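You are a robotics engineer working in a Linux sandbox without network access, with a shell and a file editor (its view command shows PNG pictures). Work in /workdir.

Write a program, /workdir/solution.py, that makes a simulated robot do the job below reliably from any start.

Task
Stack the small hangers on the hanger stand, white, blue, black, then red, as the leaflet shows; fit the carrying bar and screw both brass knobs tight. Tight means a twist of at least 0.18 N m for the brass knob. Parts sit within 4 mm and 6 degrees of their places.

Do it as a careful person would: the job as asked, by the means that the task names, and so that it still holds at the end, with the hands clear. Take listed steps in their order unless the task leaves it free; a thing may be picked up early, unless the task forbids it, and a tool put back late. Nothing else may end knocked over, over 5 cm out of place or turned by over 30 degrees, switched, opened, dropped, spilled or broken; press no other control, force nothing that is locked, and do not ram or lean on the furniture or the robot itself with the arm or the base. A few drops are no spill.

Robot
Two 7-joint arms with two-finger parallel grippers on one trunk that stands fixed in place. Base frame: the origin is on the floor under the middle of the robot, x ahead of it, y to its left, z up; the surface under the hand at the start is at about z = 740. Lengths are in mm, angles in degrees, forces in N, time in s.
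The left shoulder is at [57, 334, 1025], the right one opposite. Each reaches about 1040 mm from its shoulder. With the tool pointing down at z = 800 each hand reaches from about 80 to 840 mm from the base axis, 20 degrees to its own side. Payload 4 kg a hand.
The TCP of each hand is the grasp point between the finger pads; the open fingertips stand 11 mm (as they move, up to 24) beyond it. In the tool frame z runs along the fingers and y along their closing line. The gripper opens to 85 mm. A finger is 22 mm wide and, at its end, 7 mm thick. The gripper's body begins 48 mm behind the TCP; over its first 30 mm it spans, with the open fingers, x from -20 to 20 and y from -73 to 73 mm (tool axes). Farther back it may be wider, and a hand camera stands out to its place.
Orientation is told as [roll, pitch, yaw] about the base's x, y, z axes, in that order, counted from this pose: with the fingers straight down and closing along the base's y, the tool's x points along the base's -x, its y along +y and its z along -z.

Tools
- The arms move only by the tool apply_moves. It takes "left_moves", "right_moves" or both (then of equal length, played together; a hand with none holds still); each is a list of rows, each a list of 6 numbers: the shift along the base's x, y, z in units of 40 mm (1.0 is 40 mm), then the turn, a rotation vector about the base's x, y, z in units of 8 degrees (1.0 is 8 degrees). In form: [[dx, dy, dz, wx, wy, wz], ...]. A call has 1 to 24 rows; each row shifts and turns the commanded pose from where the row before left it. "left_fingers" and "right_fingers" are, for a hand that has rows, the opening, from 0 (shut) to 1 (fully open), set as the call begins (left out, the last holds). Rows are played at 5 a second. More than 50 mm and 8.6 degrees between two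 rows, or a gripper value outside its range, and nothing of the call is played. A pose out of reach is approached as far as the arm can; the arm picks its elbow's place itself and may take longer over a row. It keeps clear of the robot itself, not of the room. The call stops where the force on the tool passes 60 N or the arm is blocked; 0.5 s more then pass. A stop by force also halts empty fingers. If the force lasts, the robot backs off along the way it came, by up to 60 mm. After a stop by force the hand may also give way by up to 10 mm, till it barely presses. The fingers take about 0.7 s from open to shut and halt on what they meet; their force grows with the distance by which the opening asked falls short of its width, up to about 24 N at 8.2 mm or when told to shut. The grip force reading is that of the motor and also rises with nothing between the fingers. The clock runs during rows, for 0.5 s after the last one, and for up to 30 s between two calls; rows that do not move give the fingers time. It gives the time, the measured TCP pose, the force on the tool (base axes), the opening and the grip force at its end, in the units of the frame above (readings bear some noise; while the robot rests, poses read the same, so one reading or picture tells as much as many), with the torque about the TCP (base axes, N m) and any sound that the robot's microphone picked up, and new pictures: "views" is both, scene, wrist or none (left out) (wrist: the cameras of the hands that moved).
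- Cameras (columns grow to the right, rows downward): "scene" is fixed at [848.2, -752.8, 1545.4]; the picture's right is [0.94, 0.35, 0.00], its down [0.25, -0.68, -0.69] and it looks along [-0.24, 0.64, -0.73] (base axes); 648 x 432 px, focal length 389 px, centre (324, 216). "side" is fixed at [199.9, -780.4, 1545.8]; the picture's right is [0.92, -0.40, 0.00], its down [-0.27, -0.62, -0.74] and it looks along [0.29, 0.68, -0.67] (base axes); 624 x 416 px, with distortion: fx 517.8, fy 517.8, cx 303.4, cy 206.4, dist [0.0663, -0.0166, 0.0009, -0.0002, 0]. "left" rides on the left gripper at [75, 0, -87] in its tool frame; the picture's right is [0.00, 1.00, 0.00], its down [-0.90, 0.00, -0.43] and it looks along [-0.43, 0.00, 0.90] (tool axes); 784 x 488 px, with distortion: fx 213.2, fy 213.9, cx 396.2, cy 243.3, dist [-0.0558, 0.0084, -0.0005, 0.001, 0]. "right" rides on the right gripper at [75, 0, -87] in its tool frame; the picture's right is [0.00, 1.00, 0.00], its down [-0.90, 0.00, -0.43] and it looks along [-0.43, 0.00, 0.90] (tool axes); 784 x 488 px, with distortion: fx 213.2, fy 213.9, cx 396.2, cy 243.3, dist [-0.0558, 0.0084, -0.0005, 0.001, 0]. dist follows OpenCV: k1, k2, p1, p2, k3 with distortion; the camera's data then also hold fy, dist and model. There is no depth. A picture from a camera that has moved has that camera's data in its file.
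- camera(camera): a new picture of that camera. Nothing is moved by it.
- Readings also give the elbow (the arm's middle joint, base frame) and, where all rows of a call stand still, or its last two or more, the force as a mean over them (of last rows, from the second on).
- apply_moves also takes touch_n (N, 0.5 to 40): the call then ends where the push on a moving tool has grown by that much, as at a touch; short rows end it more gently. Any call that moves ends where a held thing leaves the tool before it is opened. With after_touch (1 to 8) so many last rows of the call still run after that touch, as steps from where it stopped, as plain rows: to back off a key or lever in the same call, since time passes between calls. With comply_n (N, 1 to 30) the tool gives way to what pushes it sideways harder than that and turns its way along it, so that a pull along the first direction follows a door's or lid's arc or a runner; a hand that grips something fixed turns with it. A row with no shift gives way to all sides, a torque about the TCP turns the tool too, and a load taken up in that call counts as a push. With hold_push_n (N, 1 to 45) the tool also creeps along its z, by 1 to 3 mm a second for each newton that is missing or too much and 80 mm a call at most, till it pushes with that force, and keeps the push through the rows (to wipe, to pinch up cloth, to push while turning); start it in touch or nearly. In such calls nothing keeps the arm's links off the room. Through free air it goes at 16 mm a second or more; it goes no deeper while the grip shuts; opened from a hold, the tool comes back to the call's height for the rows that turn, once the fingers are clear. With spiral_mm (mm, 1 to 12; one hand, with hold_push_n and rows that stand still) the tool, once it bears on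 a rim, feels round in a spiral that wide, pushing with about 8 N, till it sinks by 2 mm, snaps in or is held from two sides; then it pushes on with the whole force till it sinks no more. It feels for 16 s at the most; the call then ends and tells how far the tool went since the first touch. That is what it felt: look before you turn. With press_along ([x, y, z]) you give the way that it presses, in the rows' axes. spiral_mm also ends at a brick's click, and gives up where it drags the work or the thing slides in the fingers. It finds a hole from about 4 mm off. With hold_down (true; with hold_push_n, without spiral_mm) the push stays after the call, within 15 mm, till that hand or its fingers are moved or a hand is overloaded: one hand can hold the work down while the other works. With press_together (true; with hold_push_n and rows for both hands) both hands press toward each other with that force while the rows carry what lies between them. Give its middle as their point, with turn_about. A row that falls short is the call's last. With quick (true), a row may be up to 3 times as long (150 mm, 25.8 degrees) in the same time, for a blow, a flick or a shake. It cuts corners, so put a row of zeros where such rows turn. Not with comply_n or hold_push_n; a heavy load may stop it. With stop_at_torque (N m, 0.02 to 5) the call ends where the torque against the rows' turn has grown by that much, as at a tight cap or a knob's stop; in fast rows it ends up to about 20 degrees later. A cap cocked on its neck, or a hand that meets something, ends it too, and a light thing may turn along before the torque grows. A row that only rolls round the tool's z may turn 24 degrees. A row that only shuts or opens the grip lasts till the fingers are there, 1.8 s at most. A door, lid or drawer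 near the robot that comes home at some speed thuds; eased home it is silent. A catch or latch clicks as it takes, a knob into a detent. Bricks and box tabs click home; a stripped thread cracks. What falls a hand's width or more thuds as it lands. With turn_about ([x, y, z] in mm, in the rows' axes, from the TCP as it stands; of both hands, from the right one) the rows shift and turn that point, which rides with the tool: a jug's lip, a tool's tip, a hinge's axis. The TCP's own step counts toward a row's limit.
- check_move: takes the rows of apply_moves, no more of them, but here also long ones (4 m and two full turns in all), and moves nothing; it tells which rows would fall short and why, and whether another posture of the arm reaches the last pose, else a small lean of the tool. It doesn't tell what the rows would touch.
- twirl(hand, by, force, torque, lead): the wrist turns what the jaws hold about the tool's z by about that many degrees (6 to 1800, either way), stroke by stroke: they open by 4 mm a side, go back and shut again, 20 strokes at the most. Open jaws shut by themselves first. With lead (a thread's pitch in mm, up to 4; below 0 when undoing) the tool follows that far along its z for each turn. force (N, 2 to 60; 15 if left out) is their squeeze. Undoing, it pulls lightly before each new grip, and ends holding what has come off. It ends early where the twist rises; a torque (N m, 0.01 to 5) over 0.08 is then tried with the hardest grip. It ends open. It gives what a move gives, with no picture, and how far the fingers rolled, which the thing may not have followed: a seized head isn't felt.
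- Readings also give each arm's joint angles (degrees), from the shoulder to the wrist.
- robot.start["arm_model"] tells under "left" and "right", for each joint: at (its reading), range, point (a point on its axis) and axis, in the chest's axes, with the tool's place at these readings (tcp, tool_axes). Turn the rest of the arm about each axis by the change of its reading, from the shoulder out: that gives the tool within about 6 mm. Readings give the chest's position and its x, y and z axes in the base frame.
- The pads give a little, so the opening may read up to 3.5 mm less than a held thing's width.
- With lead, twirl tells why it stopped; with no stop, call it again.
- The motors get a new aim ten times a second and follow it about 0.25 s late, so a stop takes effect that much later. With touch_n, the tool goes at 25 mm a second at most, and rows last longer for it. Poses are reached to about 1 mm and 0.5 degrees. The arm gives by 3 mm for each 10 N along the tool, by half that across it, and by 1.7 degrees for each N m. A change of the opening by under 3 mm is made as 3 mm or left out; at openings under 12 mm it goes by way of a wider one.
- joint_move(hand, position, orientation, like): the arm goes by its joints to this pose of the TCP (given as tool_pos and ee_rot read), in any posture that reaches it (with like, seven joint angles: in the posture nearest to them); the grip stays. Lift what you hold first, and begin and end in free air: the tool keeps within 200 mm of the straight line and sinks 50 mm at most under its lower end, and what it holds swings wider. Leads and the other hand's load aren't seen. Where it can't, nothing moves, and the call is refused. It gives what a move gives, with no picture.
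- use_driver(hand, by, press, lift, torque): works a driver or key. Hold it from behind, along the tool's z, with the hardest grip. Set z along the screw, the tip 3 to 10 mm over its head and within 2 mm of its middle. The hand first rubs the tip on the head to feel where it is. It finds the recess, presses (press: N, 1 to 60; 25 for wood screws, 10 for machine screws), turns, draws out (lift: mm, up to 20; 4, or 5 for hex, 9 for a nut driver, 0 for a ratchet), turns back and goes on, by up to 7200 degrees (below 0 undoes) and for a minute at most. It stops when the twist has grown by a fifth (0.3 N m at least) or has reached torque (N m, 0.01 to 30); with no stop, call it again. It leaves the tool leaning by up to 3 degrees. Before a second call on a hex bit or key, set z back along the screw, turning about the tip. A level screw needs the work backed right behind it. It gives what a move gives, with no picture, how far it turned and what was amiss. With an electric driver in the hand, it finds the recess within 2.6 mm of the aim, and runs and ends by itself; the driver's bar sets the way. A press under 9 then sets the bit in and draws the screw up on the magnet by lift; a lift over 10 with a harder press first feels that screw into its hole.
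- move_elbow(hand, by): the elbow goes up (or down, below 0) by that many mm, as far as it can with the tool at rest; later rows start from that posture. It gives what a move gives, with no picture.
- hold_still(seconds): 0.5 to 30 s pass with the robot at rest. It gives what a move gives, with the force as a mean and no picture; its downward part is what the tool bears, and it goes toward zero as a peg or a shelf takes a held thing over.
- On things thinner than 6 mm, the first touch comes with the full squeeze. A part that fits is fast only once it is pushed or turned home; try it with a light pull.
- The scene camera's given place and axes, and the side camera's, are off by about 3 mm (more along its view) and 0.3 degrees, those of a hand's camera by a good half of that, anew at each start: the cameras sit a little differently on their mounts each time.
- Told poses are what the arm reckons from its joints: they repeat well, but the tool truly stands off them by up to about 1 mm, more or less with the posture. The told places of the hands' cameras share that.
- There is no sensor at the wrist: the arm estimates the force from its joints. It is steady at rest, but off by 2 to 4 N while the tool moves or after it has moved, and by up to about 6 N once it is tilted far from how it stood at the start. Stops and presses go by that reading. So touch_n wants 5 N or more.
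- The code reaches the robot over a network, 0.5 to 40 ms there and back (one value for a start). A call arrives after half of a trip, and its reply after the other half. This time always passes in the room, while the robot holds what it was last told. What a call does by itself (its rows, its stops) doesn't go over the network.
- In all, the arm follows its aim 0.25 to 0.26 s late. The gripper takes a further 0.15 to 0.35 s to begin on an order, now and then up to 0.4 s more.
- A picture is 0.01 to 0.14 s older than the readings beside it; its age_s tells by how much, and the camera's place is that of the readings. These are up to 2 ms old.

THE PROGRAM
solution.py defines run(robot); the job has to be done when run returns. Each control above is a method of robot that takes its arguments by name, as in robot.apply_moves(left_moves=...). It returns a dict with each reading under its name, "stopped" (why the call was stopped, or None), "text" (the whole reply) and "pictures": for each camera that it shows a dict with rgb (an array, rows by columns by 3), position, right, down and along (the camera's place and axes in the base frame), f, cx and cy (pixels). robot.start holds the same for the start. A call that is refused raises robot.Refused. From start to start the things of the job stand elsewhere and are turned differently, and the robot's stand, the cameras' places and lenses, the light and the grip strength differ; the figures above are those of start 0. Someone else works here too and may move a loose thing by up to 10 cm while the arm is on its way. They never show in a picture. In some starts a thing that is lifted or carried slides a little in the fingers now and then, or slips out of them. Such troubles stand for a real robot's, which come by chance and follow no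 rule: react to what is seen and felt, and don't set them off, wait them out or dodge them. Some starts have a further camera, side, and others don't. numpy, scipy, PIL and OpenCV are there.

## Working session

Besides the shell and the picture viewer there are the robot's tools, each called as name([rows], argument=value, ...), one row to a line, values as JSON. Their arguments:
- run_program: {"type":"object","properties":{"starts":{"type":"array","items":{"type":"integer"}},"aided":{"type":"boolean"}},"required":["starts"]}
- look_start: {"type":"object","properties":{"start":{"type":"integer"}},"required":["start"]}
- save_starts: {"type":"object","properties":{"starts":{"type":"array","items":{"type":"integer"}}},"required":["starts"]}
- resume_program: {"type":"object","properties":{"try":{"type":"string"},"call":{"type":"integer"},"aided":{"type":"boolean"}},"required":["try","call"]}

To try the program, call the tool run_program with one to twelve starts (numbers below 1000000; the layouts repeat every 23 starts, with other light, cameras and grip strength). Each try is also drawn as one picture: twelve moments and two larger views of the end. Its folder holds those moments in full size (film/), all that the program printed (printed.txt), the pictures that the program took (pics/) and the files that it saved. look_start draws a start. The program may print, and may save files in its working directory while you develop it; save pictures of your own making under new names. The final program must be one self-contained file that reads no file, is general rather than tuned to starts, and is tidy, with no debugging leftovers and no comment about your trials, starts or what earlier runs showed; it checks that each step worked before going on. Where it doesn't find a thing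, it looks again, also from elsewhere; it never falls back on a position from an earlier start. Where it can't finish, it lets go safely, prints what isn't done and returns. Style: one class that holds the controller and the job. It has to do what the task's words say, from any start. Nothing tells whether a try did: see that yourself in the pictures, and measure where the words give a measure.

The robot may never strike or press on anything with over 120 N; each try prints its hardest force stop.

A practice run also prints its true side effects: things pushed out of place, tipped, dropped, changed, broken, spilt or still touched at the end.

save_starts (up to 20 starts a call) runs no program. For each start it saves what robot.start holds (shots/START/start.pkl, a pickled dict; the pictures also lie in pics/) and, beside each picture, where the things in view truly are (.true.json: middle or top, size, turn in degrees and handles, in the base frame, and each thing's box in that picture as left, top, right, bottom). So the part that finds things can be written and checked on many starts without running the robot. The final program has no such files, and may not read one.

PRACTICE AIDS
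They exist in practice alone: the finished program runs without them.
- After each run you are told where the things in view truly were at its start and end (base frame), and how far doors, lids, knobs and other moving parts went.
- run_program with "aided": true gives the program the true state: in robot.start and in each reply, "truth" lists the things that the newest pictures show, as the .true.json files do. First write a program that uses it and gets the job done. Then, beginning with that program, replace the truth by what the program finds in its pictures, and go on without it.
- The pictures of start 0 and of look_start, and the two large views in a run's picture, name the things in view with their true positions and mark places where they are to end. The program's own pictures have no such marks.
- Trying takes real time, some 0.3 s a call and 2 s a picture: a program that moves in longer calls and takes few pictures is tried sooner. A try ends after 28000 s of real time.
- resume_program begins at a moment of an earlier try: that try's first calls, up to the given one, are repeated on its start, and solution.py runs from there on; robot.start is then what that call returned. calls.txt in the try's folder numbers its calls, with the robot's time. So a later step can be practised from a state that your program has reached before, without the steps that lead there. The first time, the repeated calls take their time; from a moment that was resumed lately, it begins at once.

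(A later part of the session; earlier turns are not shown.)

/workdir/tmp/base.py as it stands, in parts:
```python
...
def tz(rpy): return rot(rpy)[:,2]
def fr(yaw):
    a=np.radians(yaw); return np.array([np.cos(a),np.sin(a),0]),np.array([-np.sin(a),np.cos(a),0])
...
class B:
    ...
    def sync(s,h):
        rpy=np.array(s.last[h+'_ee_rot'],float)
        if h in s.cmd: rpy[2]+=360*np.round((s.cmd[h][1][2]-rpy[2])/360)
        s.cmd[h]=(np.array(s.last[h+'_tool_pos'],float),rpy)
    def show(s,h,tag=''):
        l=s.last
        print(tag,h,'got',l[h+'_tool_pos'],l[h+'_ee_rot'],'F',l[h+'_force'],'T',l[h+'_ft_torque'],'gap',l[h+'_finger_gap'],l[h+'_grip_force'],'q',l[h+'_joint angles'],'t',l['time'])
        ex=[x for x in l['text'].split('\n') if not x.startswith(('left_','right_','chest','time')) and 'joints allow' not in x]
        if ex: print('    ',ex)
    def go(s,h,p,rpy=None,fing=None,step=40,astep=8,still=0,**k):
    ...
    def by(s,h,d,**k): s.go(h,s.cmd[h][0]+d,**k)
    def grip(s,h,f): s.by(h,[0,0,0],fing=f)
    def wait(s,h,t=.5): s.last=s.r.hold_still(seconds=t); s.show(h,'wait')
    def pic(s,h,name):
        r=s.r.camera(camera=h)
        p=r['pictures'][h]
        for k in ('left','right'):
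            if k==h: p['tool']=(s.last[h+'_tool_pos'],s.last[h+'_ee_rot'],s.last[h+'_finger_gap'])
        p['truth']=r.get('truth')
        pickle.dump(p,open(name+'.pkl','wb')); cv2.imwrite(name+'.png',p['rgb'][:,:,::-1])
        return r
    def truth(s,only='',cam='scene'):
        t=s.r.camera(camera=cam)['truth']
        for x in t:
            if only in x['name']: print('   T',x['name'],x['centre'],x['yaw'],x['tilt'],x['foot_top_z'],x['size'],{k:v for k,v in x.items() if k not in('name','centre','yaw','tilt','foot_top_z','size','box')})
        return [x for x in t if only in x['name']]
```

```bash
cd /workdir/runs/006_start0; cut -c1-210 printed.txt | sed 's/T \[[^]]*\]//'
```

```text
[ 330.  450. 1050.] [ 0.  0. 90.] left got [329.6, 450.4, 1050.3] [-0.1, 0.3, 90.3] F [1.1, -1.3, -0.8]  gap 85.3 0.1 q [-67.0, 0.1, -41.9, 105.8, -0.2, 74.1, 114.9] t 3.0
   T carrying bar [790.0, -24.0, 746.0] -90.0 0 [740.0, 753.0] [276.0, 26.0, 13.0] {}
th 10 [ 11.00966072  24.59476659 -85.37066173] [ 0.1573787   0.42261826 -0.89253894]
[783.9 -55.5 848.7] [ 11.   24.6 -85.4] right got [783.2, -55.8, 848.9] [11.1, 24.6, -85.5] F [0.4, 0.6, 1.1]  gap 36.0 0.1 q [4.5, 68.1, -28.2, 37.2, 4.3, 61.7, 78.3] t 6.3
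[787.  -47.  780.8] [ 11.   24.6 -85.4] right got [786.3, -47.4, 780.7] [11.1, 24.5, -85.4] F [0.9, 0.0, 0.9]  gap 36.0 0.0 q [5.2, 73.5, -27.9, 38.0, 4.7, 55.8, 79.8] t 7.8
[787.  -47.  770.8] [ 11.   24.6 -85.4] right got [787.2, -47.2, 774.5] [11.4, 24.6, -85.4] F [-1.3, 0.3, 4.6]  gap 36.0 0.1 q [5.1, 73.9, -27.9, 38.2, 4.7, 54.9, 80.0] t 9.1
[787.  -47.  770.8] [ 11.   24.6 -85.4] right got [787.4, -47.5, 778.9] [11.3, 24.6, -85.5] F [-1.0, 0.3, 7.2]  gap 0.0 13.9 q [5.2, 73.7, -27.8, 37.7, 4.7, 55.7, 79.8] t 10.5
wait right got [787.4, -47.7, 778.9] [11.2, 24.5, -85.5] F [-1.8, -0.8, 9.1]  gap 0.0 14.5 q [5.2, 73.8, -27.8, 37.7, 4.7, 55.7, 79.8] t 11.5
   T carrying bar [806.0, 26.0, 746.0] -91.0 0 [740.0, 753.0] [276.0, 26.0, 13.0] {}
STOP stopped in row 3 (right hand): the held thing left the tool;
[787.  -47.  800.8] [ 11.   24.6 -85.4] right got [786.8, -47.1, 796.5] [10.9, 24.4, -85.6] F [0.4, 0.0, 0.4]  gap 0.0 18.8 q [5.5, 72.5, -27.7, 36.8, 4.6, 57.9, 79.1] t 12.4
     ['stopped in row 3 (right hand): the held thing left the tool; the commanded pose is now the measured one']
   T carrying bar [806.0, 26.0, 746.0] -91.0 0 [740.0, 753.0] [276.0, 26.0, 13.0] {}
[786.8 -47.1 796.5] [ 10.9  24.4 -85.6] right got [786.9, -47.1, 796.5] [10.9, 24.4, -85.6] F [0.3, 0.2, 0.3]  gap 36.0 0.0 q [5.5, 72.6, -27.7, 36.8, 4.6, 58.0, 79.2] t 13.8
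[786.8 -47.1 846.5] [ 10.9  24.4 -85.6] right got [786.5, -47.0, 846.8] [10.9, 24.4, -85.6] F [0.4, 0.2, 0.4]  gap 36.0 0.0 q [6.0, 69.4, -27.7, 34.1, 4.3, 63.3, 77.8] t 14.7
   T carrying bar [806.0, 26.0, 746.0] -91.0 0 [740.0, 753.0] [276.0, 26.0, 13.0] {}
th 15 [ 16.47027292  24.09293473 -84.11829627] [ 0.2419097   0.41846009 -0.8754261 ]
[796.3  -5.3 850. ] [ 16.5  24.1 -84.1] right got [796.5, -5.2, 850.7] [16.5, 24.0, -84.2] F [0.1, 0.6, 1.9]  gap 36.0 0.0 q [9.5, 68.2, -26.3, 37.1, 5.6, 55.3, 74.8] t 15.6
[801.1   3.1 782.4] [ 16.5  24.1 -84.1] right got [801.1, 3.4, 782.3] [16.5, 24.0, -84.1] F [0.7, 0.8, 1.6]  gap 36.0 0.1 q [10.2, 74.0, -26.1, 36.8, 5.8, 49.9, 76.2] t 17.1
[801.1   3.1 772.4] [ 16.5  24.1 -84.1] right got [801.0, 2.9, 772.6] [16.5, 24.0, -84.2] F [0.5, 1.3, 1.5]  gap 36.0 0.1 q [10.2, 74.7, -26.1, 37.0, 5.8, 49.1, 76.4] t 18.4
[801.1   3.1 772.4] [ 16.5  24.1 -84.1] right got [801.0, 2.8, 772.7] [16.5, 24.0, -84.2] F [0.4, 0.3, 2.0]  gap 27.3 23.9 q [10.1, 74.7, -26.1, 37.1, 5.8, 49.0, 76.4] t 19.8
wait right got [801.0, 2.8, 772.7] [16.5, 24.0, -84.2] F [0.4, 0.2, 2.0]  gap 27.3 24.4 q [10.2, 74.7, -26.1, 37.1, 5.8, 49.0, 76.4] t 20.8
   T carrying bar [807.0, 26.0, 747.0] -91.0 0 [740.0, 753.0] [276.0, 26.0, 13.0] {}
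[801.1   3.1 802.4] [ 16.5  24.1 -84.1] right got [801.0, 3.3, 803.0] [16.5, 24.0, -84.2] F [1.1, 0.4, 0.1]  gap 27.3 23.8 q [10.3, 72.5, -26.0, 36.1, 5.7, 51.9, 75.6] t 22.0
   T carrying bar [807.0, 27.0, 777.0] -91.0 0 [770.0, 783.0] [276.0, 26.0, 13.0] {}
[776.1   3.1 802.4] [  0.  33. -91.] right got [775.7, 3.4, 802.4] [-0.1, 33.2, -91.1] F [-0.1, -0.2, 0.6]  gap 27.3 23.9 q [11.1, 84.5, -31.4, 8.5, -1.0, 79.6, 77.0] t 23.3
   T carrying bar [775.0, 30.0, 779.0] -91.0 17 [750.0, 809.0] [276.0, 26.0, 13.0] {}
[801.1   3.1 802.4] [ 16.5  24.1 -84.1] right got [801.9, 3.0, 802.0] [16.6, 24.1, -84.0] F [0.4, 0.6, 0.4]  gap 27.3 24.3 q [10.3, 72.7, -25.9, 36.0, 5.4, 51.9, 76.0] t 24.5
[801.1   3.1 773.4] [ 16.5  24.1 -84.1] right got [801.5, 2.9, 773.4] [16.5, 24.2, -84.0] F [-0.9, 0.4, 1.0]  gap 27.3 23.2 q [10.2, 74.8, -26.0, 36.6, 5.5, 49.4, 76.8] t 26.2
[801.1   3.1 773.4] [ 16.5  24.1 -84.1] right got [801.5, 2.9, 773.5] [16.5, 24.2, -84.0] F [-0.9, 0.5, 1.6]  gap 36.0 0.1 q [10.2, 74.8, -25.9, 36.6, 5.5, 49.4, 76.8] t 27.4
[801.1   3.1 823.4] [ 16.5  24.1 -84.1] right got [800.6, 3.4, 824.2] [16.5, 24.1, -84.1] F [0.5, 0.5, 0.4]  gap 36.0 0.1 q [10.4, 71.1, -25.9, 35.3, 5.3, 54.1, 75.4] t 28.3
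   T carrying bar [808.0, 26.0, 746.0] -91.0 0 [740.0, 753.0] [276.0, 26.0, 13.0] {}
th 20 [ 21.88023267  23.39896187 -81.93840611] [ 0.31730401  0.41714408 -0.85165074]
[795.4  -5.3 850.9] [ 21.9  23.4 -81.9] right got [795.1, -5.8, 851.0] [21.9, 23.4, -81.8] F [-0.4, 0.7, 1.4]  gap 36.0 0.1 q [8.3, 64.5, -25.9, 47.6, 6.2, 44.4, 75.5] t 29.2
[801.7   3.1 783.8] [ 21.9  23.4 -81.9] right got [802.0, 3.6, 784.2] [21.8, 23.4, -81.8] F [-0.4, 0.1, 2.0]  gap 36.0 0.1 q [9.3, 70.8, -25.6, 45.8, 6.7, 39.9, 76.7] t 30.7
[801.7   3.1 773.8] [ 21.9  23.4 -81.9] right got [801.8, 3.6, 774.2] [21.7, 23.4, -81.9] F [0.4, 1.6, 1.3]  gap 36.0 0.2 q [9.3, 71.6, -25.6, 46.0, 6.8, 39.1, 76.9] t 32.0
[801.7   3.1 773.8] [ 21.9  23.4 -81.9] right got [802.4, 3.9, 777.6] [22.0, 23.5, -81.8] F [0.0, 1.2, 5.0]  gap 0.0 19.5 q [9.3, 71.4, -25.6, 46.1, 6.8, 39.0, 76.8] t 33.5
wait right got [802.4, 3.9, 777.6] [22.0, 23.5, -81.8] F [0.0, 1.3, 5.1]  gap 0.0 19.2 q [9.3, 71.4, -25.6, 46.1, 6.8, 39.0, 76.9] t 34.6
   T carrying bar [823.0, 27.0, 746.0] -87.0 0 [740.0, 753.0] [276.0, 26.0, 13.0] {}
[801.7   3.1 803.8] [ 21.9  23.4 -81.9] right got [802.3, 2.9, 804.1] [21.7, 23.4, -81.9] F [0.3, 0.7, 1.0]  gap 0.0 19.3 q [9.3, 69.3, -25.6, 45.3, 6.6, 41.9, 76.2] t 35.7
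   T carrying bar [824.0, 27.0, 746.0] -87.0 0 [740.0, 753.0] [276.0, 26.0, 13.0] {}
[801.7   3.1 803.8] [ 21.9  23.4 -81.9] right got [802.2, 3.6, 804.0] [21.7, 23.4, -81.9] F [0.6, 0.2, 1.4]  gap 36.0 0.1 q [9.4, 69.3, -25.6, 45.4, 6.6, 41.8, 76.1] t 37.1
[801.7   3.1 853.8] [ 21.9  23.4 -81.9] right got [801.8, 3.0, 853.9] [21.7, 23.4, -81.9] F [0.4, 0.5, 0.8]  gap 36.0 0.0 q [9.6, 65.8, -25.7, 43.4, 6.4, 46.9, 75.0] t 38.0
   T carrying bar [824.0, 27.0, 746.0] -87.0 0 [740.0, 753.0] [276.0, 26.0, 13.0] {}
th 25 [ 27.22643521  22.52101212 -75.85157067] [ 0.36037917  0.44208491 -0.8213938 ]
[810.7  -5.2 851.4] [ 27.2  22.5 -75.9] right got [810.7, -5.0, 852.7] [27.3, 22.8, -75.9] F [0.0, 1.1, 1.8]  gap 36.0 0.0 q [6.8, 65.3, -28.2, 48.1, 7.2, 40.3, 81.5] t 38.9
[817.9   3.6 785. ] [ 27.2  22.5 -75.9] right got [817.6, 4.4, 784.7] [27.3, 22.8, -75.9] F [0.6, 0.1, 1.8]  gap 36.0 0.0 q [7.9, 71.8, -27.9, 46.3, 7.8, 35.7, 82.8] t 40.5
[817.9   3.6 775. ] [ 27.2  22.5 -75.9] right got [817.5, 4.2, 775.5] [27.3, 22.8, -76.0] F [-0.2, 0.3, 1.7]  gap 36.0 0.1 q [7.9, 72.6, -27.9, 46.4, 7.9, 35.0, 83.0] t 41.8
[817.9   3.6 775. ] [ 27.2  22.5 -75.9] right got [817.8, 4.0, 776.6] [27.4, 22.8, -75.9] F [0.6, 1.1, 4.4]  gap 0.0 14.7 q [7.8, 72.5, -27.9, 46.5, 7.9, 34.9, 83.0] t 43.3
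wait right got [817.8, 4.0, 776.6] [27.4, 22.8, -75.9] F [0.7, 1.1, 4.3]  gap 0.0 14.3 q [7.8, 72.5, -27.9, 46.5, 7.9, 34.9, 83.0] t 44.3
   T carrying bar [843.0, 28.0, 746.0] -92.0 0 [740.0, 753.0] [276.0, 26.0, 13.0] {}
STOP stopped in row 3 (right hand): the held thing left the tool;
[817.9   3.6 805. ] [ 27.2  22.5 -75.9] right got [817.4, 3.6, 795.8] [27.2, 22.8, -76.0] F [-0.4, -0.5, 1.3]  gap 0.0 19.3 q [7.9, 70.9, -27.9, 46.2, 7.8, 36.7, 82.4] t 45.1
     ['stopped in row 3 (right hand): the held thing left the tool; the commanded pose is now the measured one']
   T carrying bar [843.0, 28.0, 746.0] -92.0 0 [740.0, 753.0] [276.0, 26.0, 13.0] {}
[817.4   3.6 795.8] [ 27.2  22.8 -76. ] right got [817.4, 3.6, 796.0] [27.2, 22.8, -76.0] F [0.5, -0.5, 1.5]  gap 36.0 0.2 q [7.9, 70.9, -27.9, 46.2, 7.8, 36.8, 82.4] t 46.5
[817.4   3.6 845.8] [ 27.2  22.8 -76. ] right got [817.3, 3.8, 845.3] [27.1, 22.7, -76.0] F [0.5, 1.9, 1.8]  gap 36.0 0.1 q [8.1, 67.3, -28.0, 44.7, 7.5, 41.6, 81.2] t 47.6
```

```bash
cd /workdir/runs/006_start0; python3 -c "
import cv2,numpy as np,pickle
print([t for t in pickle.load(open('b10a.pkl','rb'))['truth'] if t['name'] in('carrying bar','leaflet')])
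print([t for t in pickle.load(open('../005_start0/h8.pkl','rb'))['truth'] if t['name'] in('leaflet',)])
cv2.imwrite('../../tmp/a.png',np.vstack([np.hstack([cv2.imread(x+'.png') for x in r]) for r in (('b10a','b15b'),)]))
"
```

```text
[{'name': 'carrying bar', 'centre': [807.0, 26.0, 746.0], 'size': [276.0, 26.0, 13.0], 'yaw': -90.0, 'tilt': 0, 'foot_top_z': [740.0, 753.0]}, {'name': 'leaflet', 'centre': [958.0, 42.0, 873.0], 'size': [420.0, 193.0, 265.0], 'yaw': -95.0, 'tilt': 0, 'foot_top_z': [740.0, 1005.0]}]
[{'name': 'leaflet', 'centre': [958.0, 42.0, 873.0], 'size': [420.0, 193.0, 265.0], 'yaw': -95.0, 'tilt': 0, 'foot_top_z': [740.0, 1005.0]}]
```

View /workdir/tmp/a.png

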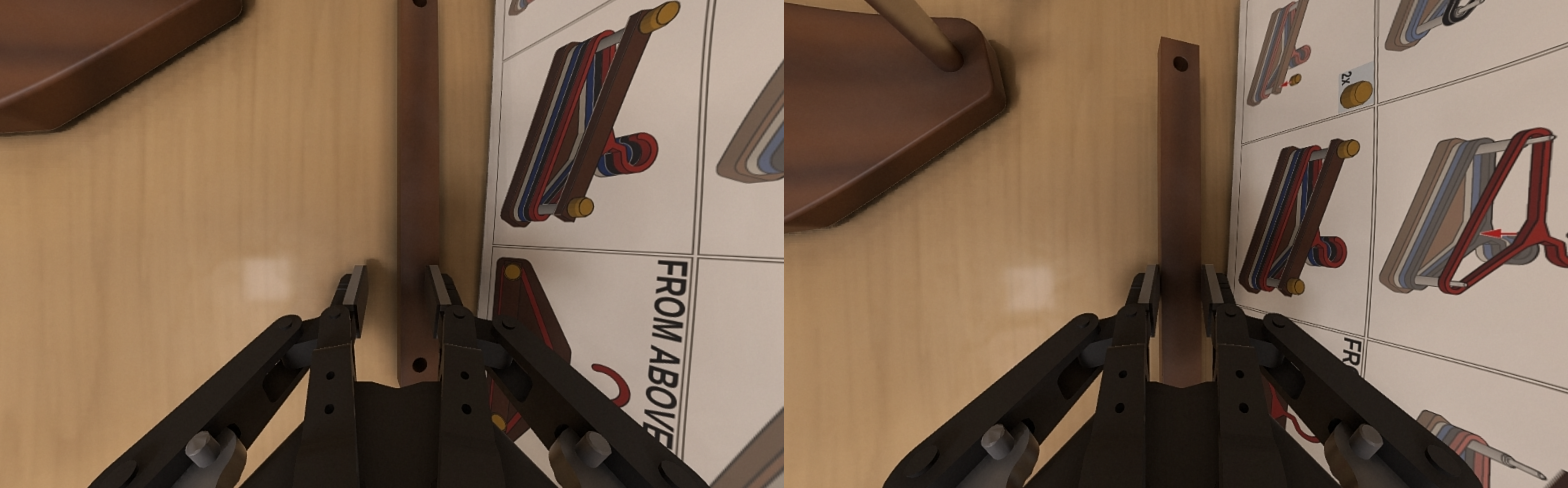

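```bash
cd /workdir; cat tmp/base.py > solution.py; cat >> solution.py <<'E'
def barpose(b):
    t=b.truth('bar')[0]; c=np.array(t['centre']); u,v=fr(t['yaw'])
    if v[0]<0: u,v=-u,-v
    return c,u,v,np.degrees(np.arctan2(u[1],u[0]))
def run(robot):
    b=B(robot); h='right'
    b.go('left',[330,450,1050],[0,0,90])
    b.go(h,[780,-40,850],[0,-30,10],fing=0)
    c,u,v,yaw=barpose(b)
    # press-drag
    rpy=[0,-30,15]; z=tz(rpy)
    tip=np.array([c[0],c[1],753.]); g=tip-z*24+[11*np.cos(.52),3,5.5]
    b.go(h,g+Z*20,rpy); b.go(h,g-Z*8,step=3,touch_n=6); b.by(h,-Z*1.5)
    b.pic(h,'d0')
    b.by(h,[-20,0,0],step=5); barpose(b)
    b.by(h,[0,-40,0],step=5); 
    b.by(h,Z*30); c,u,v,yaw=barpose(b)
    # hook-drag
    tip=np.array([c[0],c[1],742.])+v*25; g=tip-z*24+[11*np.cos(.52),3,5.5]
    b.go(h,g+Z*30,rpy); b.go(h,g,step=3,touch_n=6); b.pic(h,'d1')
    b.by(h,[-50,0,0],step=5); b.by(h,[8,0,0]); b.by(h,Z*40); c,u,v,yaw=barpose(b)
    # pick
    phi=20; rpy=np.array([0,phi,yaw]); z=tz(rpy)
    g=np.array([c[0],c[1],741.])-z*23.5+Z*11*np.sin(np.radians(phi))
    b.go(h,g+Z*40,rpy,fing=.5); b.go(h,g,step=5,still=2); b.grip(h,0)
    g=np.array(b.last[h+'_tool_pos']); c,u,v,yaw2=barpose(b)
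    off=np.array([(g-c)@u,(g-c)@v,g[2]-740]); print(off)
    b.by(h,Z*140,step=20); barpose(b); b.pic(h,'e0')
    U,V=fr(-168); o=np.array([556,94,740.])-28*V
    # right hand cannot lean that way here: lay it down nearer
    b.go(h,[520,-20,905],[0,phi,-168+180]); 
E
sed -i '/right hand cannot/,$d' solution.py; cat >> solution.py <<'E'
    g=o+U*off[0]+V*off[1]+Z*off[2]
    b.go(h,g+Z*135,[0,phi,-168],still=3); b.pic(h,'e1'); b.truth('bar'); b.truth('stand')
    b.go(h,g+Z*90,step=3,touch_n=6); b.pic(h,'e2'); b.truth('bar'); b.truth('stand')
    b.grip(h,.5); b.by(h,Z*60); b.truth('bar'); b.truth('stand')
    b.go(h,[512,-52,900],[0,0,-90]); b.go(h,[512,-52,820])
    k=[t for t in b.truth('knob',h) if t['centre'][1]<100][0]; c=np.array(k['centre'])
    b.go(h,[c[0],c[1],766],step=10,still=2); b.grip(h,0); b.pic(h,'k0'); 
    b.by(h,Z*150,step=20); 
    P=o+U*122
    b.go(h,P+Z*160,still=2); b.pic(h,'k1'); b.truth('knob')
    b.go(h,P+Z*120,step=2,touch_n=6); b.pic(h,'k2'); b.truth('knob')
E
```

```text
(no output)
```

run_program(starts=[0], aided=true)

```text
start 0: the program ran to its end; ended at 55 s after 51 calls; force stops 0; side effects: caddy knob1 is still touched; picture: runs/007_start0/film.png
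truly, at the start (base frame, mm): hanger stand middle [556.0, 94.0, 800.0], turned -168.0 degrees; small hanger middle [435.0, -263.0, 745.0], turned -65.0 degrees; small hanger middle [751.0, 359.0, 745.0], turned -90.0 degrees; small hanger middle [522.0, 364.0, 745.0], turned -87.0 degrees; small hanger middle [696.0, -328.0, 745.0], turned -97.0 degrees; carrying bar middle [790.0, -24.0, 746.0], turned -90.0 degrees; brass knob middle [362.0, 210.0, 751.0], turned -121.0 degrees; brass knob middle [512.0, -52.0, 751.0], turned 39.0 degrees
truly, at the end (base frame, mm): hanger stand middle [556.0, 94.0, 800.0], turned -168.0 degrees; small hanger middle [435.0, -263.0, 745.0], turned -65.0 degrees; small hanger middle [751.0, 359.0, 745.0], turned -90.0 degrees; small hanger middle [522.0, 364.0, 745.0], turned -87.0 degrees; small hanger middle [696.0, -328.0, 745.0], turned -97.0 degrees; carrying bar middle [550.0, 121.0, 841.0], turned -168.0 degrees; brass knob middle [362.0, 210.0, 751.0], turned -121.0 degrees; brass knob middle [431.0, 95.0, 867.0], turned 39.0 degrees
gap 42.0 0.2 q [60.0, 46.9, 21.8, 76.3, -6.2, 42.3, -31.1] t 39.5
[541.1 119.5 922. ] [   0.   20. -168.] right got [540.3, 118.4, 922.8] [0.1, 20.1, -168.1] F [0.2, -0.2, 0.9] T [0.14, -0.03, -0.12] gap 42.0 0.0 q [60.2, 42.7, 22.4, 72.3, -5.1, 50.3, -31.0] t 40.4
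   T carrying bar [550.0, 121.0, 841.0] -168.0 0 [835.0, 848.0] [276.0, 26.0, 13.0] {}
   T hanger stand [556.0, 94.0, 800.0] -168.0 0 [740.0, 861.0] [286.0, 108.0, 121.0] {}
[512. -52. 900.] [  0.   0. -90.] right got [511.8, -53.7, 899.9] [0.1, 0.1, -89.8] F [0.1, 0.0, 0.3] T [0.07, -0.01, 0.04] gap 42.0 0.0 q [27.5, 37.3, -6.5, 81.6, 4.5, 61.1, 55.4] t 43.1
[512. -52. 820.] [  0.   0. -90.] right got [512.8, -52.8, 820.1] [0.1, 0.1, -90.0] F [1.0, 0.4, 0.7] T [-0.05, 0.0, -0.03] gap 42.0 0.0 q [28.5, 43.6, -4.9, 86.3, 4.4, 50.2, 55.3] t 44.1
   T brass knob [362.0, 210.0, 751.0] -121.0 0 [740.0, 763.0] [28.0, 28.0, 23.0] {}
   T brass knob [512.0, -52.0, 751.0] 39.0 0 [740.0, 763.0] [28.0, 28.0, 23.0] {}
[512. -52. 766.] [  0.   0. -90.] right got [512.0, -52.9, 766.2] [0.1, 0.1, -90.0] F [0.7, -0.2, 1.5] T [0.0, 0.03, 0.09] gap 42.0 0.0 q [28.6, 48.5, -4.7, 88.3, 5.1, 43.2, 54.7] t 46.2
[512. -52. 766.] [  0.   0. -90.] right got [512.0, -52.9, 766.2] [0.1, 0.1, -90.0] F [0.7, 0.1, 1.4] T [-0.03, 0.03, 0.09] gap 27.5 23.7 q [28.6, 48.5, -4.6, 88.3, 5.1, 43.2, 54.7] t 47.3
[512. -52. 916.] [  0.   0. -90.] right got [512.1, -53.1, 916.3] [0.0, 0.1, -90.0] F [0.2, 0.4, -0.8] T [0.02, -0.04, 0.0] gap 27.5 23.4 q [27.4, 36.4, -6.7, 80.0, 4.3, 63.8, 55.3] t 49.5
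[430.8  96.  900. ] [  0.   0. -90.] right got [430.7, 94.6, 900.4] [0.0, 0.1, -89.9] F [0.0, -0.6, -0.3] T [0.12, -0.1, -0.03] gap 27.5 23.5 q [45.7, 41.5, -5.7, 73.3, 4.1, 65.3, 38.4] t 51.4
   T brass knob [362.0, 210.0, 751.0] -121.0 0 [740.0, 763.0] [28.0, 28.0, 23.0] {}
   T brass knob [431.0, 95.0, 886.0] 39.0 0 [874.0, 897.0] [28.0, 28.0, 23.0] {}
STOP stopped in row 13 (right hand): the force on the tool change
[430.8  96.  860. ] [  0.   0. -90.] right got [431.2, 94.9, 881.3] [0.1, 0.1, -90.0] F [0.0, -0.2, 0.3] T [0.1, -0.01, 0.06] gap 27.5 24.0 q [45.6, 42.7, -5.7, 74.7, 4.3, 62.7, 38.2] t 54.5
     ["stopped in row 13 (right hand): the force on the tool changed by as much as was asked; the commanded pose now lies on the row's line, as far along as the tool got"]
   T brass knob [362.0, 210.0, 751.0] -121.0 0 [740.0, 763.0] [28.0, 28.0, 23.0] {}
   T brass knob [431.0, 95.0, 867.0] 39.0 0 [855.0, 878.0] [28.0, 28.0, 23.0] {}
```

```bash
cd /workdir/runs/007_start0; cut -c1-210 printed.txt | sed 's/T \[[^]]*\]//; s/ q \[.*//' | head -42; tail -3 calls.txt
```

```text
[ 330.  450. 1050.] [ 0.  0. 90.] left got [329.3, 450.7, 1049.8] [-0.2, 0.2, 90.1] F [1.3, -1.3, -0.9]  gap 85.3 0.1
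[780. -40. 850.] [  0. -30.  10.] right got [779.7, -40.3, 850.4] [-0.2, -29.7, 10.2] F [-0.2, 0.4, 2.5]  gap 0.0 19.0
   T carrying bar [790.0, -24.0, 746.0] -90.0 0 [740.0, 753.0] [276.0, 26.0, 13.0] {}
[788.  -24.1 799.3] [  0. -30.  15.] right got [787.5, -24.4, 800.0] [0.3, -30.0, 14.9] F [0.6, 0.2, 2.4]  gap 0.0 19.3
STOP stopped in row 10 (right hand): the force on the tool change
[788.  -24.1 771.3] [  0. -30.  15.] right got [787.8, -24.6, 779.6] [0.3, -29.9, 15.0] F [-0.6, 0.5, 3.0]  gap 0.0 19.3
     ["stopped in row 10 (right hand): the force on the tool changed by as much as was asked; the commanded pose now lies on the row's line, as far along as the tool got"]
[788.  -24.1 778.1] [  0. -30.  15.] right got [787.9, -24.7, 779.6] [0.3, -30.1, 14.9] F [1.1, 0.9, 4.5]  gap 0.0 17.4
[768.  -24.1 778.1] [  0. -30.  15.] right got [768.7, -24.5, 779.6] [0.3, -30.2, 14.9] F [1.2, 0.2, 5.2]  gap 0.0 15.4
   T carrying bar [773.0, -23.0, 746.0] -98.0 0 [740.0, 753.0] [276.0, 26.0, 13.0] {}
[768.  -64.1 778.1] [  0. -30.  15.] right got [767.7, -63.4, 779.4] [0.4, -30.1, 15.0] F [-0.1, 1.3, 4.5]  gap 0.0 17.5
[768.  -64.1 808.1] [  0. -30.  15.] right got [767.7, -65.0, 808.6] [0.3, -30.0, 14.9] F [-0.5, 0.6, 2.4]  gap 0.0 19.2
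   T carrying bar [771.0, -62.0, 746.0] -98.0 0 [740.0, 753.0] [276.0, 26.0, 13.0] {}
[793.7 -65.6 798.3] [  0. -30.  15.] right got [793.4, -65.0, 798.9] [0.4, -29.9, 14.9] F [0.1, 0.2, 1.9]  gap 0.0 19.6
[793.7 -65.6 768.3] [  0. -30.  15.] right got [793.7, -66.5, 768.1] [0.3, -30.0, 14.9] F [0.6, 0.5, 1.8]  gap 0.0 19.3
[743.7 -65.6 768.3] [  0. -30.  15.] right got [742.9, -65.8, 767.5] [0.3, -30.0, 15.0] F [0.5, -0.8, 3.3]  gap 0.0 18.9
[751.7 -65.6 768.3] [  0. -30.  15.] right got [751.5, -66.4, 767.9] [0.3, -30.0, 14.9] F [-0.2, 0.0, 2.1]  gap 0.0 19.4
[751.7 -65.6 808.3] [  0. -30.  15.] right got [750.8, -65.9, 807.5] [0.4, -29.9, 14.9] F [1.4, 0.1, 0.5]  gap 0.0 19.4
   T carrying bar [724.0, -57.0, 746.0] -99.0 0 [740.0, 753.0] [276.0, 26.0, 13.0] {}
[722.7 -64.9 806.8] [  0.  20. -99.] right got [722.4, -66.3, 807.0] [0.0, 20.0, -99.1] F [0.8, -0.2, 1.4]  gap 42.9 0.2
[722.7 -64.9 766.8] [  0.  20. -99.] right got [722.4, -66.1, 766.8] [0.0, 19.9, -99.0] F [0.4, 0.4, 1.0]  gap 42.9 0.2
[722.7 -64.9 766.8] [  0.  20. -99.] right got [722.5, -66.1, 767.0] [0.1, 20.0, -98.9] F [0.2, 0.4, 1.0]  gap 26.1 23.9
   T carrying bar [724.0, -57.0, 747.0] -99.0 0 [740.0, 753.0] [276.0, 26.0, 13.0] {}
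[ 9.2226156  -0.05797888 27.        ]
[722.7 -64.9 906.8] [  0.  20. -99.] right got [722.6, -66.3, 906.7] [0.0, 19.9, -98.9] F [0.1, 0.3, -0.5]  gap 26.1 23.7
   T carrying bar [724.0, -57.0, 886.0] -99.0 0 [880.0, 893.0] [276.0, 26.0, 13.0] {}
[541.1 119.5 902. ] [   0.   20. -168.] right got [541.0, 118.5, 902.2] [0.1, 20.0, -168.1] F [0.9, -0.6, 1.5]  gap 26.1 24.2
   T carrying bar [550.0, 120.0, 882.0] -168.0 0 [875.0, 888.0] [276.0, 26.0, 13.0] {}
   T hanger stand [556.0, 94.0, 800.0] -168.0 0 [740.0, 861.0] [286.0, 108.0, 121.0] {}
STOP stopped in row 15 (right hand): the force on the tool change
[541.1 119.5 857. ] [   0.   20. -168.] right got [541.0, 118.8, 862.0] [0.1, 20.1, -168.1] F [0.0, 0.1, 1.9]  gap 26.1 24.3
     ["stopped in row 15 (right hand): the force on the tool changed by as much as was asked; the commanded pose now lies on the row's line, as far along as the tool got"]
   T carrying bar [550.0, 121.0, 842.0] -168.0 0 [835.0, 848.0] [276.0, 26.0, 13.0] {}
   T hanger stand [556.0, 94.0, 800.0] -168.0 0 [740.0, 861.0] [286.0, 108.0, 121.0] {}
[541.1 119.5 862. ] [   0.   20. -168.] right got [541.0, 118.8, 862.0] [0.1, 20.1, -168.1] F [0.0, 0.2, 1.6]  gap 42.0 0.2
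[541.1 119.5 922. ] [   0.   20. -168.] right got [540.3, 118.4, 922.8] [0.1, 20.1, -168.1] F [0.2, -0.2, 0.9]  gap 42.0 0.0
   T carrying bar [550.0, 121.0, 841.0] -168.0 0 [835.0, 848.0] [276.0, 26.0, 13.0] {}
   T hanger stand [556.0, 94.0, 800.0] -168.0 0 [740.0, 861.0] [286.0, 108.0, 121.0] {}
[512. -52. 900.] [  0.   0. -90.] right got [511.8, -53.7, 899.9] [0.1, 0.1, -89.8] F [0.1, 0.0, 0.3]  gap 42.0 0.0
[512. -52. 820.] [  0.   0. -90.] right got [512.8, -52.8, 820.1] [0.1, 0.1, -90.0] F [1.0, 0.4, 0.7]  gap 42.0 0.0
   T brass knob [362.0, 210.0, 751.0] -121.0 0 [740.0, 763.0] [28.0, 28.0, 23.0] {}
   T brass knob [512.0, -52.0, 751.0] 39.0 0 [740.0, 763.0] [28.0, 28.0, 23.0] {}
49 54.5 s apply_moves
50 54.5 s camera
51 54.5 s camera
```

```bash
cd /workdir; cat tmp/base.py > solution.py; cat >> solution.py <<'E'
def run(robot):
    h='right'
    robot.start=robot.hold_still(seconds=.5)
    b=B(robot)
    for i in range(6):
        b.last=robot.twirl(hand=h,by=720,force=20,torque=.25,lead=1.25); b.show(h,'twirl'); print({k:v for k,v in b.last.items() if not k.startswith(('left','right','chest','text','truth','pictures'))})
        b.truth('knob'); b.truth('stand')
    b.sync(h); b.by(h,Z*40); b.pic(h,'k')
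E
```

```text
(no output)
```

resume_program(try="007_start0", call=49, aided=true)

```text
start 0: the program ran to its end; ended at 268 s after 21 calls; force stops 0; side effects: none; picture: runs/008_start0/film.png
truly, at the start (base frame, mm): hanger stand middle [556.0, 94.0, 800.0], turned -168.0 degrees; small hanger middle [435.0, -263.0, 745.0], turned -65.0 degrees; small hanger middle [751.0, 359.0, 745.0], turned -90.0 degrees; small hanger middle [522.0, 364.0, 745.0], turned -87.0 degrees; small hanger middle [696.0, -328.0, 745.0], turned -97.0 degrees; carrying bar middle [790.0, -24.0, 746.0], turned -90.0 degrees; brass knob middle [362.0, 210.0, 751.0], turned -121.0 degrees; brass knob middle [512.0, -52.0, 751.0], turned 39.0 degrees
truly, at the end (base frame, mm): hanger stand middle [555.0, 95.0, 800.0], turned -167.0 degrees; small hanger middle [435.0, -263.0, 745.0], turned -65.0 degrees; small hanger middle [751.0, 359.0, 745.0], turned -90.0 degrees; small hanger middle [522.0, 364.0, 745.0], turned -87.0 degrees; small hanger middle [696.0, -328.0, 745.0], turned -97.0 degrees; carrying bar middle [548.0, 122.0, 841.0], turned -167.0 degrees; brass knob middle [362.0, 210.0, 751.0], turned -121.0 degrees; brass knob middle [429.0, 94.0, 859.0], turned 32.0 degrees
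twist at the wrist rose to the torque asked for', 'time': 232.3, 'fingers rolled': 681.0, 'strokes': 6}
   T brass knob [362.0, 210.0, 751.0] -121.0 0 [740.0, 763.0] [28.0, 28.0, 23.0] {}
   T brass knob [430.0, 95.0, 859.0] 32.0 0 [848.0, 871.0] [28.0, 28.0, 23.0] {}
   T hanger stand [555.0, 95.0, 800.0] -167.0 0 [740.0, 861.0] [286.0, 108.0, 121.0] {}
twirl right got [429.5, 94.9, 874.3] [-0.8, 0.2, 143.1] F [-0.1, -0.5, -0.2] T [0.1, 0.04, 0.01] gap 40.9 0.1 q [54.5, 42.4, 10.1, 76.7, -7.6, 60.7, -80.2] t 243.7
     ['fingers rolled: 2.0', 'strokes: 2', 'stopped: the twist at the wrist rose to the torque asked for']
{'stopped': 'the twist at the wrist rose to the torque asked for', 'time': 243.7, 'fingers rolled': 2.0, 'strokes': 2}
   T brass knob [362.0, 210.0, 751.0] -121.0 0 [740.0, 763.0] [28.0, 28.0, 23.0] {}
   T brass knob [430.0, 95.0, 859.0] 32.0 0 [848.0, 871.0] [28.0, 28.0, 23.0] {}
   T hanger stand [555.0, 95.0, 800.0] -167.0 0 [740.0, 861.0] [286.0, 108.0, 121.0] {}
twirl right got [428.7, 95.5, 874.0] [-0.5, 0.2, 141.1] F [0.0, -0.1, -0.1] T [0.07, -0.05, 0.01] gap 40.0 0.1 q [54.8, 42.6, 10.6, 76.5, -8.0, 61.2, -82.1] t 255.4
     ['fingers rolled: 1.0', 'strokes: 2', 'stopped: the twist at the wrist rose to the torque asked for']
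{'stopped': 'the twist at the wrist rose to the torque asked for', 'time': 255.4, 'fingers rolled': 1.0, 'strokes': 2}
   T brass knob [362.0, 210.0, 751.0] -121.0 0 [740.0, 763.0] [28.0, 28.0, 23.0] {}
   T brass knob [430.0, 94.0, 859.0] 32.0 0 [848.0, 871.0] [28.0, 28.0, 23.0] {}
   T hanger stand [555.0, 95.0, 800.0] -167.0 0 [740.0, 861.0] [286.0, 108.0, 121.0] {}
twirl right got [428.7, 95.8, 873.9] [-0.2, 0.0, 136.7] F [0.2, -1.0, 0.0] T [0.21, 0.04, 0.05] gap 41.2 0.1 q [55.3, 42.9, 11.7, 76.1, -9.0, 61.7, -85.8] t 267.0
     ['fingers rolled: 2.0', 'strokes: 2', 'stopped: the twist at the wrist rose to the torque asked for']
{'stopped': 'the twist at the wrist rose to the torque asked for', 'time': 267.0, 'fingers rolled': 2.0, 'strokes': 2}
   T brass knob [362.0, 210.0, 751.0] -121.0 0 [740.0, 763.0] [28.0, 28.0, 23.0] {}
   T brass knob [429.0, 94.0, 859.0] 32.0 0 [848.0, 871.0] [28.0, 28.0, 23.0] {}
   T hanger stand [555.0, 95.0, 800.0] -167.0 0 [740.0, 861.0] [286.0, 108.0, 121.0] {}
[428.7  95.8 913.9] [-2.000e-01  0.000e+00 -2.233e+02] right got [428.2, 94.8, 914.1] [-0.3, 0.1, 136.7] F [-0.3, 0.3, -0.9] T [-0.01, -0.1, 0.02] gap 41.2 0.1 q [55.5, 40.3, 12.1, 73.1, -8.3, 67.2, -86.3] t 267.8
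```

```bash
cd /workdir/runs/008*; cut -c1-420 printed.txt | grep -v "362.0, 210"
```

```text
twirl right got [431.0, 95.0, 878.2] [-0.3, -0.6, 90.0] F [1.4, -0.6, 1.5] T [0.09, 0.13, -0.01] gap 41.5 0.1 q [62.8, 43.9, 26.5, 76.4, -20.5, 63.7, -123.9] t 105.3
     ['fingers rolled: 720.0', 'strokes: 5']
{'stopped': None, 'time': 105.3, 'fingers rolled': 720.0, 'strokes': 5}
   T brass knob [431.0, 95.0, 864.0] 38.0 0 [853.0, 876.0] [28.0, 28.0, 23.0] {}
   T hanger stand [556.0, 94.0, 800.0] -168.0 0 [740.0, 861.0] [286.0, 108.0, 121.0] {}
twirl right got [430.1, 95.6, 876.1] [-0.9, -0.6, 89.5] F [0.0, 0.8, -0.2] T [-0.03, -0.11, -0.02] gap 41.5 0.1 q [62.3, 43.4, 24.4, 77.2, -18.5, 62.2, -126.0] t 164.5
     ['fingers rolled: 720.0', 'strokes: 5']
{'stopped': None, 'time': 164.5, 'fingers rolled': 720.0, 'strokes': 5}
   T brass knob [430.0, 95.0, 862.0] 35.0 0 [850.0, 873.0] [28.0, 28.0, 23.0] {}
   T hanger stand [555.0, 94.0, 800.0] -167.0 0 [740.0, 861.0] [286.0, 108.0, 121.0] {}
twirl right got [429.6, 94.7, 873.9] [-0.9, 0.2, 145.8] F [0.5, 0.0, 0.7] T [0.06, 0.05, 0.04] gap 42.0 0.0 q [54.0, 42.3, 9.4, 77.0, -7.2, 60.3, -77.8] t 232.3
     ['fingers rolled: 681.0', 'strokes: 6', 'stopped: the twist at the wrist rose to the torque asked for']
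{'stopped': 'the twist at the wrist rose to the torque asked for', 'time': 232.3, 'fingers rolled': 681.0, 'strokes': 6}
   T brass knob [430.0, 95.0, 859.0] 32.0 0 [848.0, 871.0] [28.0, 28.0, 23.0] {}
   T hanger stand [555.0, 95.0, 800.0] -167.0 0 [740.0, 861.0] [286.0, 108.0, 121.0] {}
twirl right got [429.5, 94.9, 874.3] [-0.8, 0.2, 143.1] F [-0.1, -0.5, -0.2] T [0.1, 0.04, 0.01] gap 40.9 0.1 q [54.5, 42.4, 10.1, 76.7, -7.6, 60.7, -80.2] t 243.7
     ['fingers rolled: 2.0', 'strokes: 2', 'stopped: the twist at the wrist rose to the torque asked for']
{'stopped': 'the twist at the wrist rose to the torque asked for', 'time': 243.7, 'fingers rolled': 2.0, 'strokes': 2}
   T brass knob [430.0, 95.0, 859.0] 32.0 0 [848.0, 871.0] [28.0, 28.0, 23.0] {}
   T hanger stand [555.0, 95.0, 800.0] -167.0 0 [740.0, 861.0] [286.0, 108.0, 121.0] {}
twirl right got [428.7, 95.5, 874.0] [-0.5, 0.2, 141.1] F [0.0, -0.1, -0.1] T [0.07, -0.05, 0.01] gap 40.0 0.1 q [54.8, 42.6, 10.6, 76.5, -8.0, 61.2, -82.1] t 255.4
     ['fingers rolled: 1.0', 'strokes: 2', 'stopped: the twist at the wrist rose to the torque asked for']
{'stopped': 'the twist at the wrist rose to the torque asked for', 'time': 255.4, 'fingers rolled': 1.0, 'strokes': 2}
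   T brass knob [430.0, 94.0, 859.0] 32.0 0 [848.0, 871.0] [28.0, 28.0, 23.0] {}
   T hanger stand [555.0, 95.0, 800.0] -167.0 0 [740.0, 861.0] [286.0, 108.0, 121.0] {}
twirl right got [428.7, 95.8, 873.9] [-0.2, 0.0, 136.7] F [0.2, -1.0, 0.0] T [0.21, 0.04, 0.05] gap 41.2 0.1 q [55.3, 42.9, 11.7, 76.1, -9.0, 61.7, -85.8] t 267.0
     ['fingers rolled: 2.0', 'strokes: 2', 'stopped: the twist at the wrist rose to the torque asked for']
{'stopped': 'the twist at the wrist rose to the torque asked for', 'time': 267.0, 'fingers rolled': 2.0, 'strokes': 2}
   T brass knob [429.0, 94.0, 859.0] 32.0 0 [848.0, 871.0] [28.0, 28.0, 23.0] {}
   T hanger stand [555.0, 95.0, 800.0] -167.0 0 [740.0, 861.0] [286.0, 108.0, 121.0] {}
[428.7  95.8 913.9] [-2.000e-01  0.000e+00 -2.233e+02] right got [428.2, 94.8, 914.1] [-0.3, 0.1, 136.7] F [-0.3, 0.3, -0.9] T [-0.01, -0.1, 0.02] gap 41.2 0.1 q [55.5, 40.3, 12.1, 73.1, -8.3, 67.2, -86.3] t 267.8
```

```bash
cd /workdir; cat runs/008_start0/calls.txt | tail -24 | head -14; cat tmp/base.py > solution.py; cat >> solution.py <<'E'
def run(robot):
    h='right'
    robot.start=robot.hold_still(seconds=.5)
    b=B(robot)
    def st():
        t=robot.camera(camera='side')['truth']
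        print('   ',[(x['name'][-5:],x['centre'],x['yaw']) for x in t if x['centre'][2]>790 and x['name']!='leaflet'])
    b.go(h,[429.8,95,874],[0,0,145],still=2)
    b.by(h,[0,0,0],fing=0); b.wait(h)
    for i in range(12):
        b.go(h,b.cmd[h][0],b.cmd[h][1]-[0,0,1.],still=2); 
        if i%3==2: st()
    b.grip(h,.5); b.wait(h); st()
    for tq in (.3,.4,.6):
        b.go(h,[429.8,95,874],[0,0,145],still=2)
        b.last=robot.twirl(hand=h,by=60,force=24,torque=tq,lead=1.25); b.show(h,f'twirl {tq}'); st(); b.sync(h)
E
```

```text
47 51.4 s camera
48 51.5 s camera
49 54.5 s apply_moves
50 55.5 s hold_still
51 105.3 s twirl
52 105.3 s camera
53 105.3 s camera
54 164.5 s twirl
55 164.5 s camera
56 164.5 s camera
57 232.3 s twirl
58 232.3 s camera
59 232.3 s camera
60 243.7 s twirl
```

resume_program(try="008_start0", call=57, aided=true)

```text
start 0: the program ran to its end; ended at 284 s after 32 calls; force stops 0; side effects: none; picture: runs/009_start0/film.png
truly, at the start (base frame, mm): hanger stand middle [556.0, 94.0, 800.0], turned -168.0 degrees; small hanger middle [435.0, -263.0, 745.0], turned -65.0 degrees; small hanger middle [751.0, 359.0, 745.0], turned -90.0 degrees; small hanger middle [522.0, 364.0, 745.0], turned -87.0 degrees; small hanger middle [696.0, -328.0, 745.0], turned -97.0 degrees; carrying bar middle [790.0, -24.0, 746.0], turned -90.0 degrees; brass knob middle [362.0, 210.0, 751.0], turned -121.0 degrees; brass knob middle [512.0, -52.0, 751.0], turned 39.0 degrees
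truly, at the end (base frame, mm): hanger stand middle [554.0, 96.0, 800.0], turned -168.0 degrees; small hanger middle [435.0, -263.0, 745.0], turned -65.0 degrees; small hanger middle [751.0, 359.0, 745.0], turned -90.0 degrees; small hanger middle [522.0, 364.0, 745.0], turned -87.0 degrees; small hanger middle [696.0, -328.0, 745.0], turned -97.0 degrees; carrying bar middle [549.0, 123.0, 841.0], turned -169.0 degrees; brass knob middle [362.0, 210.0, 751.0], turned -121.0 degrees; brass knob middle [429.0, 99.0, 859.0], turned 28.0 degrees
.8, -87.7] t 249.4
[429.8  95.  874. ] [  0.   0. 133.] right got [429.4, 95.0, 873.8] [-0.2, -0.1, 133.5] F [-0.5, 0.4, 0.9] T [-0.02, -0.06, 0.26] gap 27.5 23.7 q [55.6, 43.0, 12.4, 76.1, -9.6, 61.8, -88.3] t 250.5
    [('stand', [555.0, 95.0, 800.0], -167.0), ('g bar', [549.0, 122.0, 841.0], -167.0), (' knob', [430.0, 94.0, 859.0], 30.0)]
[429.8  95.  874. ] [  0.   0. 133.] right got [429.4, 95.0, 873.9] [-0.2, -0.1, 133.0] F [-0.3, 0.5, 0.7] T [-0.03, -0.02, 0.04] gap 42.3 0.2 q [55.7, 43.0, 12.6, 76.1, -9.7, 61.8, -88.8] t 251.7
wait right got [429.4, 95.0, 873.8] [-0.2, -0.1, 133.0] F [-0.4, 0.6, 0.7] T [-0.05, -0.01, 0.04] gap 42.3 0.1 q [55.7, 43.0, 12.6, 76.1, -9.7, 61.8, -88.8] t 252.7
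    [('stand', [555.0, 95.0, 800.0], -167.0), ('g bar', [549.0, 122.0, 841.0], -167.0), (' knob', [430.0, 94.0, 859.0], 30.0)]
[429.8  95.  874. ] [  0.   0. 145.] right got [429.4, 94.6, 874.3] [-0.2, -0.1, 144.8] F [0.6, -0.2, 0.5] T [0.14, 0.1, -0.01] gap 42.3 0.1 q [54.0, 42.8, 9.5, 76.0, -7.5, 61.6, -78.6] t 254.0
twirl 0.3 right got [429.1, 94.8, 874.1] [-0.1, -0.1, 139.9] F [-0.3, -0.3, -0.2] T [0.1, -0.06, -0.05] gap 41.2 0.1 q [54.7, 42.9, 10.8, 76.0, -8.4, 61.8, -82.8] t 265.8
     ['fingers rolled: 1.0', 'strokes: 2', 'stopped: the twist at the wrist rose to the torque asked for']
    [('stand', [555.0, 95.0, 800.0], -167.0), ('g bar', [548.0, 122.0, 841.0], -167.0), (' knob', [430.0, 94.0, 859.0], 30.0)]
[429.8  95.  874. ] [  0.   0. 145.] right got [429.8, 95.3, 873.8] [-0.1, -0.1, 144.8] F [0.2, 0.6, -0.1] T [-0.09, 0.01, -0.01] gap 41.2 0.0 q [53.9, 43.0, 9.5, 75.7, -7.5, 61.8, -78.6] t 266.9
twirl 0.4 right got [430.0, 94.2, 873.4] [0.0, 0.0, 84.8] F [0.1, 0.2, 0.2] T [0.01, -0.03, -0.06] gap 40.9 0.0 q [61.9, 44.2, 24.6, 76.2, -19.0, 63.6, -130.2] t 273.9
     ['fingers rolled: 60.0', 'strokes: 1']
    [('stand', [554.0, 95.0, 800.0], -167.0), ('g bar', [548.0, 122.0, 841.0], -167.0), (' knob', [429.0, 95.0, 859.0], 30.0)]
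[429.8  95.  874. ] [  0.   0. 145.] right got [430.1, 94.9, 875.0] [0.1, 0.1, 145.0] F [0.0, 0.2, 0.1] T [0.03, -0.04, 0.01] gap 40.3 0.1 q [54.0, 43.0, 9.6, 75.4, -7.2, 62.3, -78.6] t 276.4
twirl 0.6 right got [429.4, 94.9, 874.9] [0.0, -0.2, 85.2] F [-0.4, -0.3, 0.3] T [0.07, -0.11, 0.05] gap 40.9 0.1 q [61.9, 44.0, 24.4, 76.3, -18.9, 63.5, -130.0] t 283.9
     ['fingers rolled: 60.0', 'strokes: 1']
    [('stand', [554.0, 96.0, 800.0], -168.0), ('g bar', [549.0, 123.0, 841.0], -169.0), (' knob', [429.0, 99.0, 859.0], 28.0)]
```

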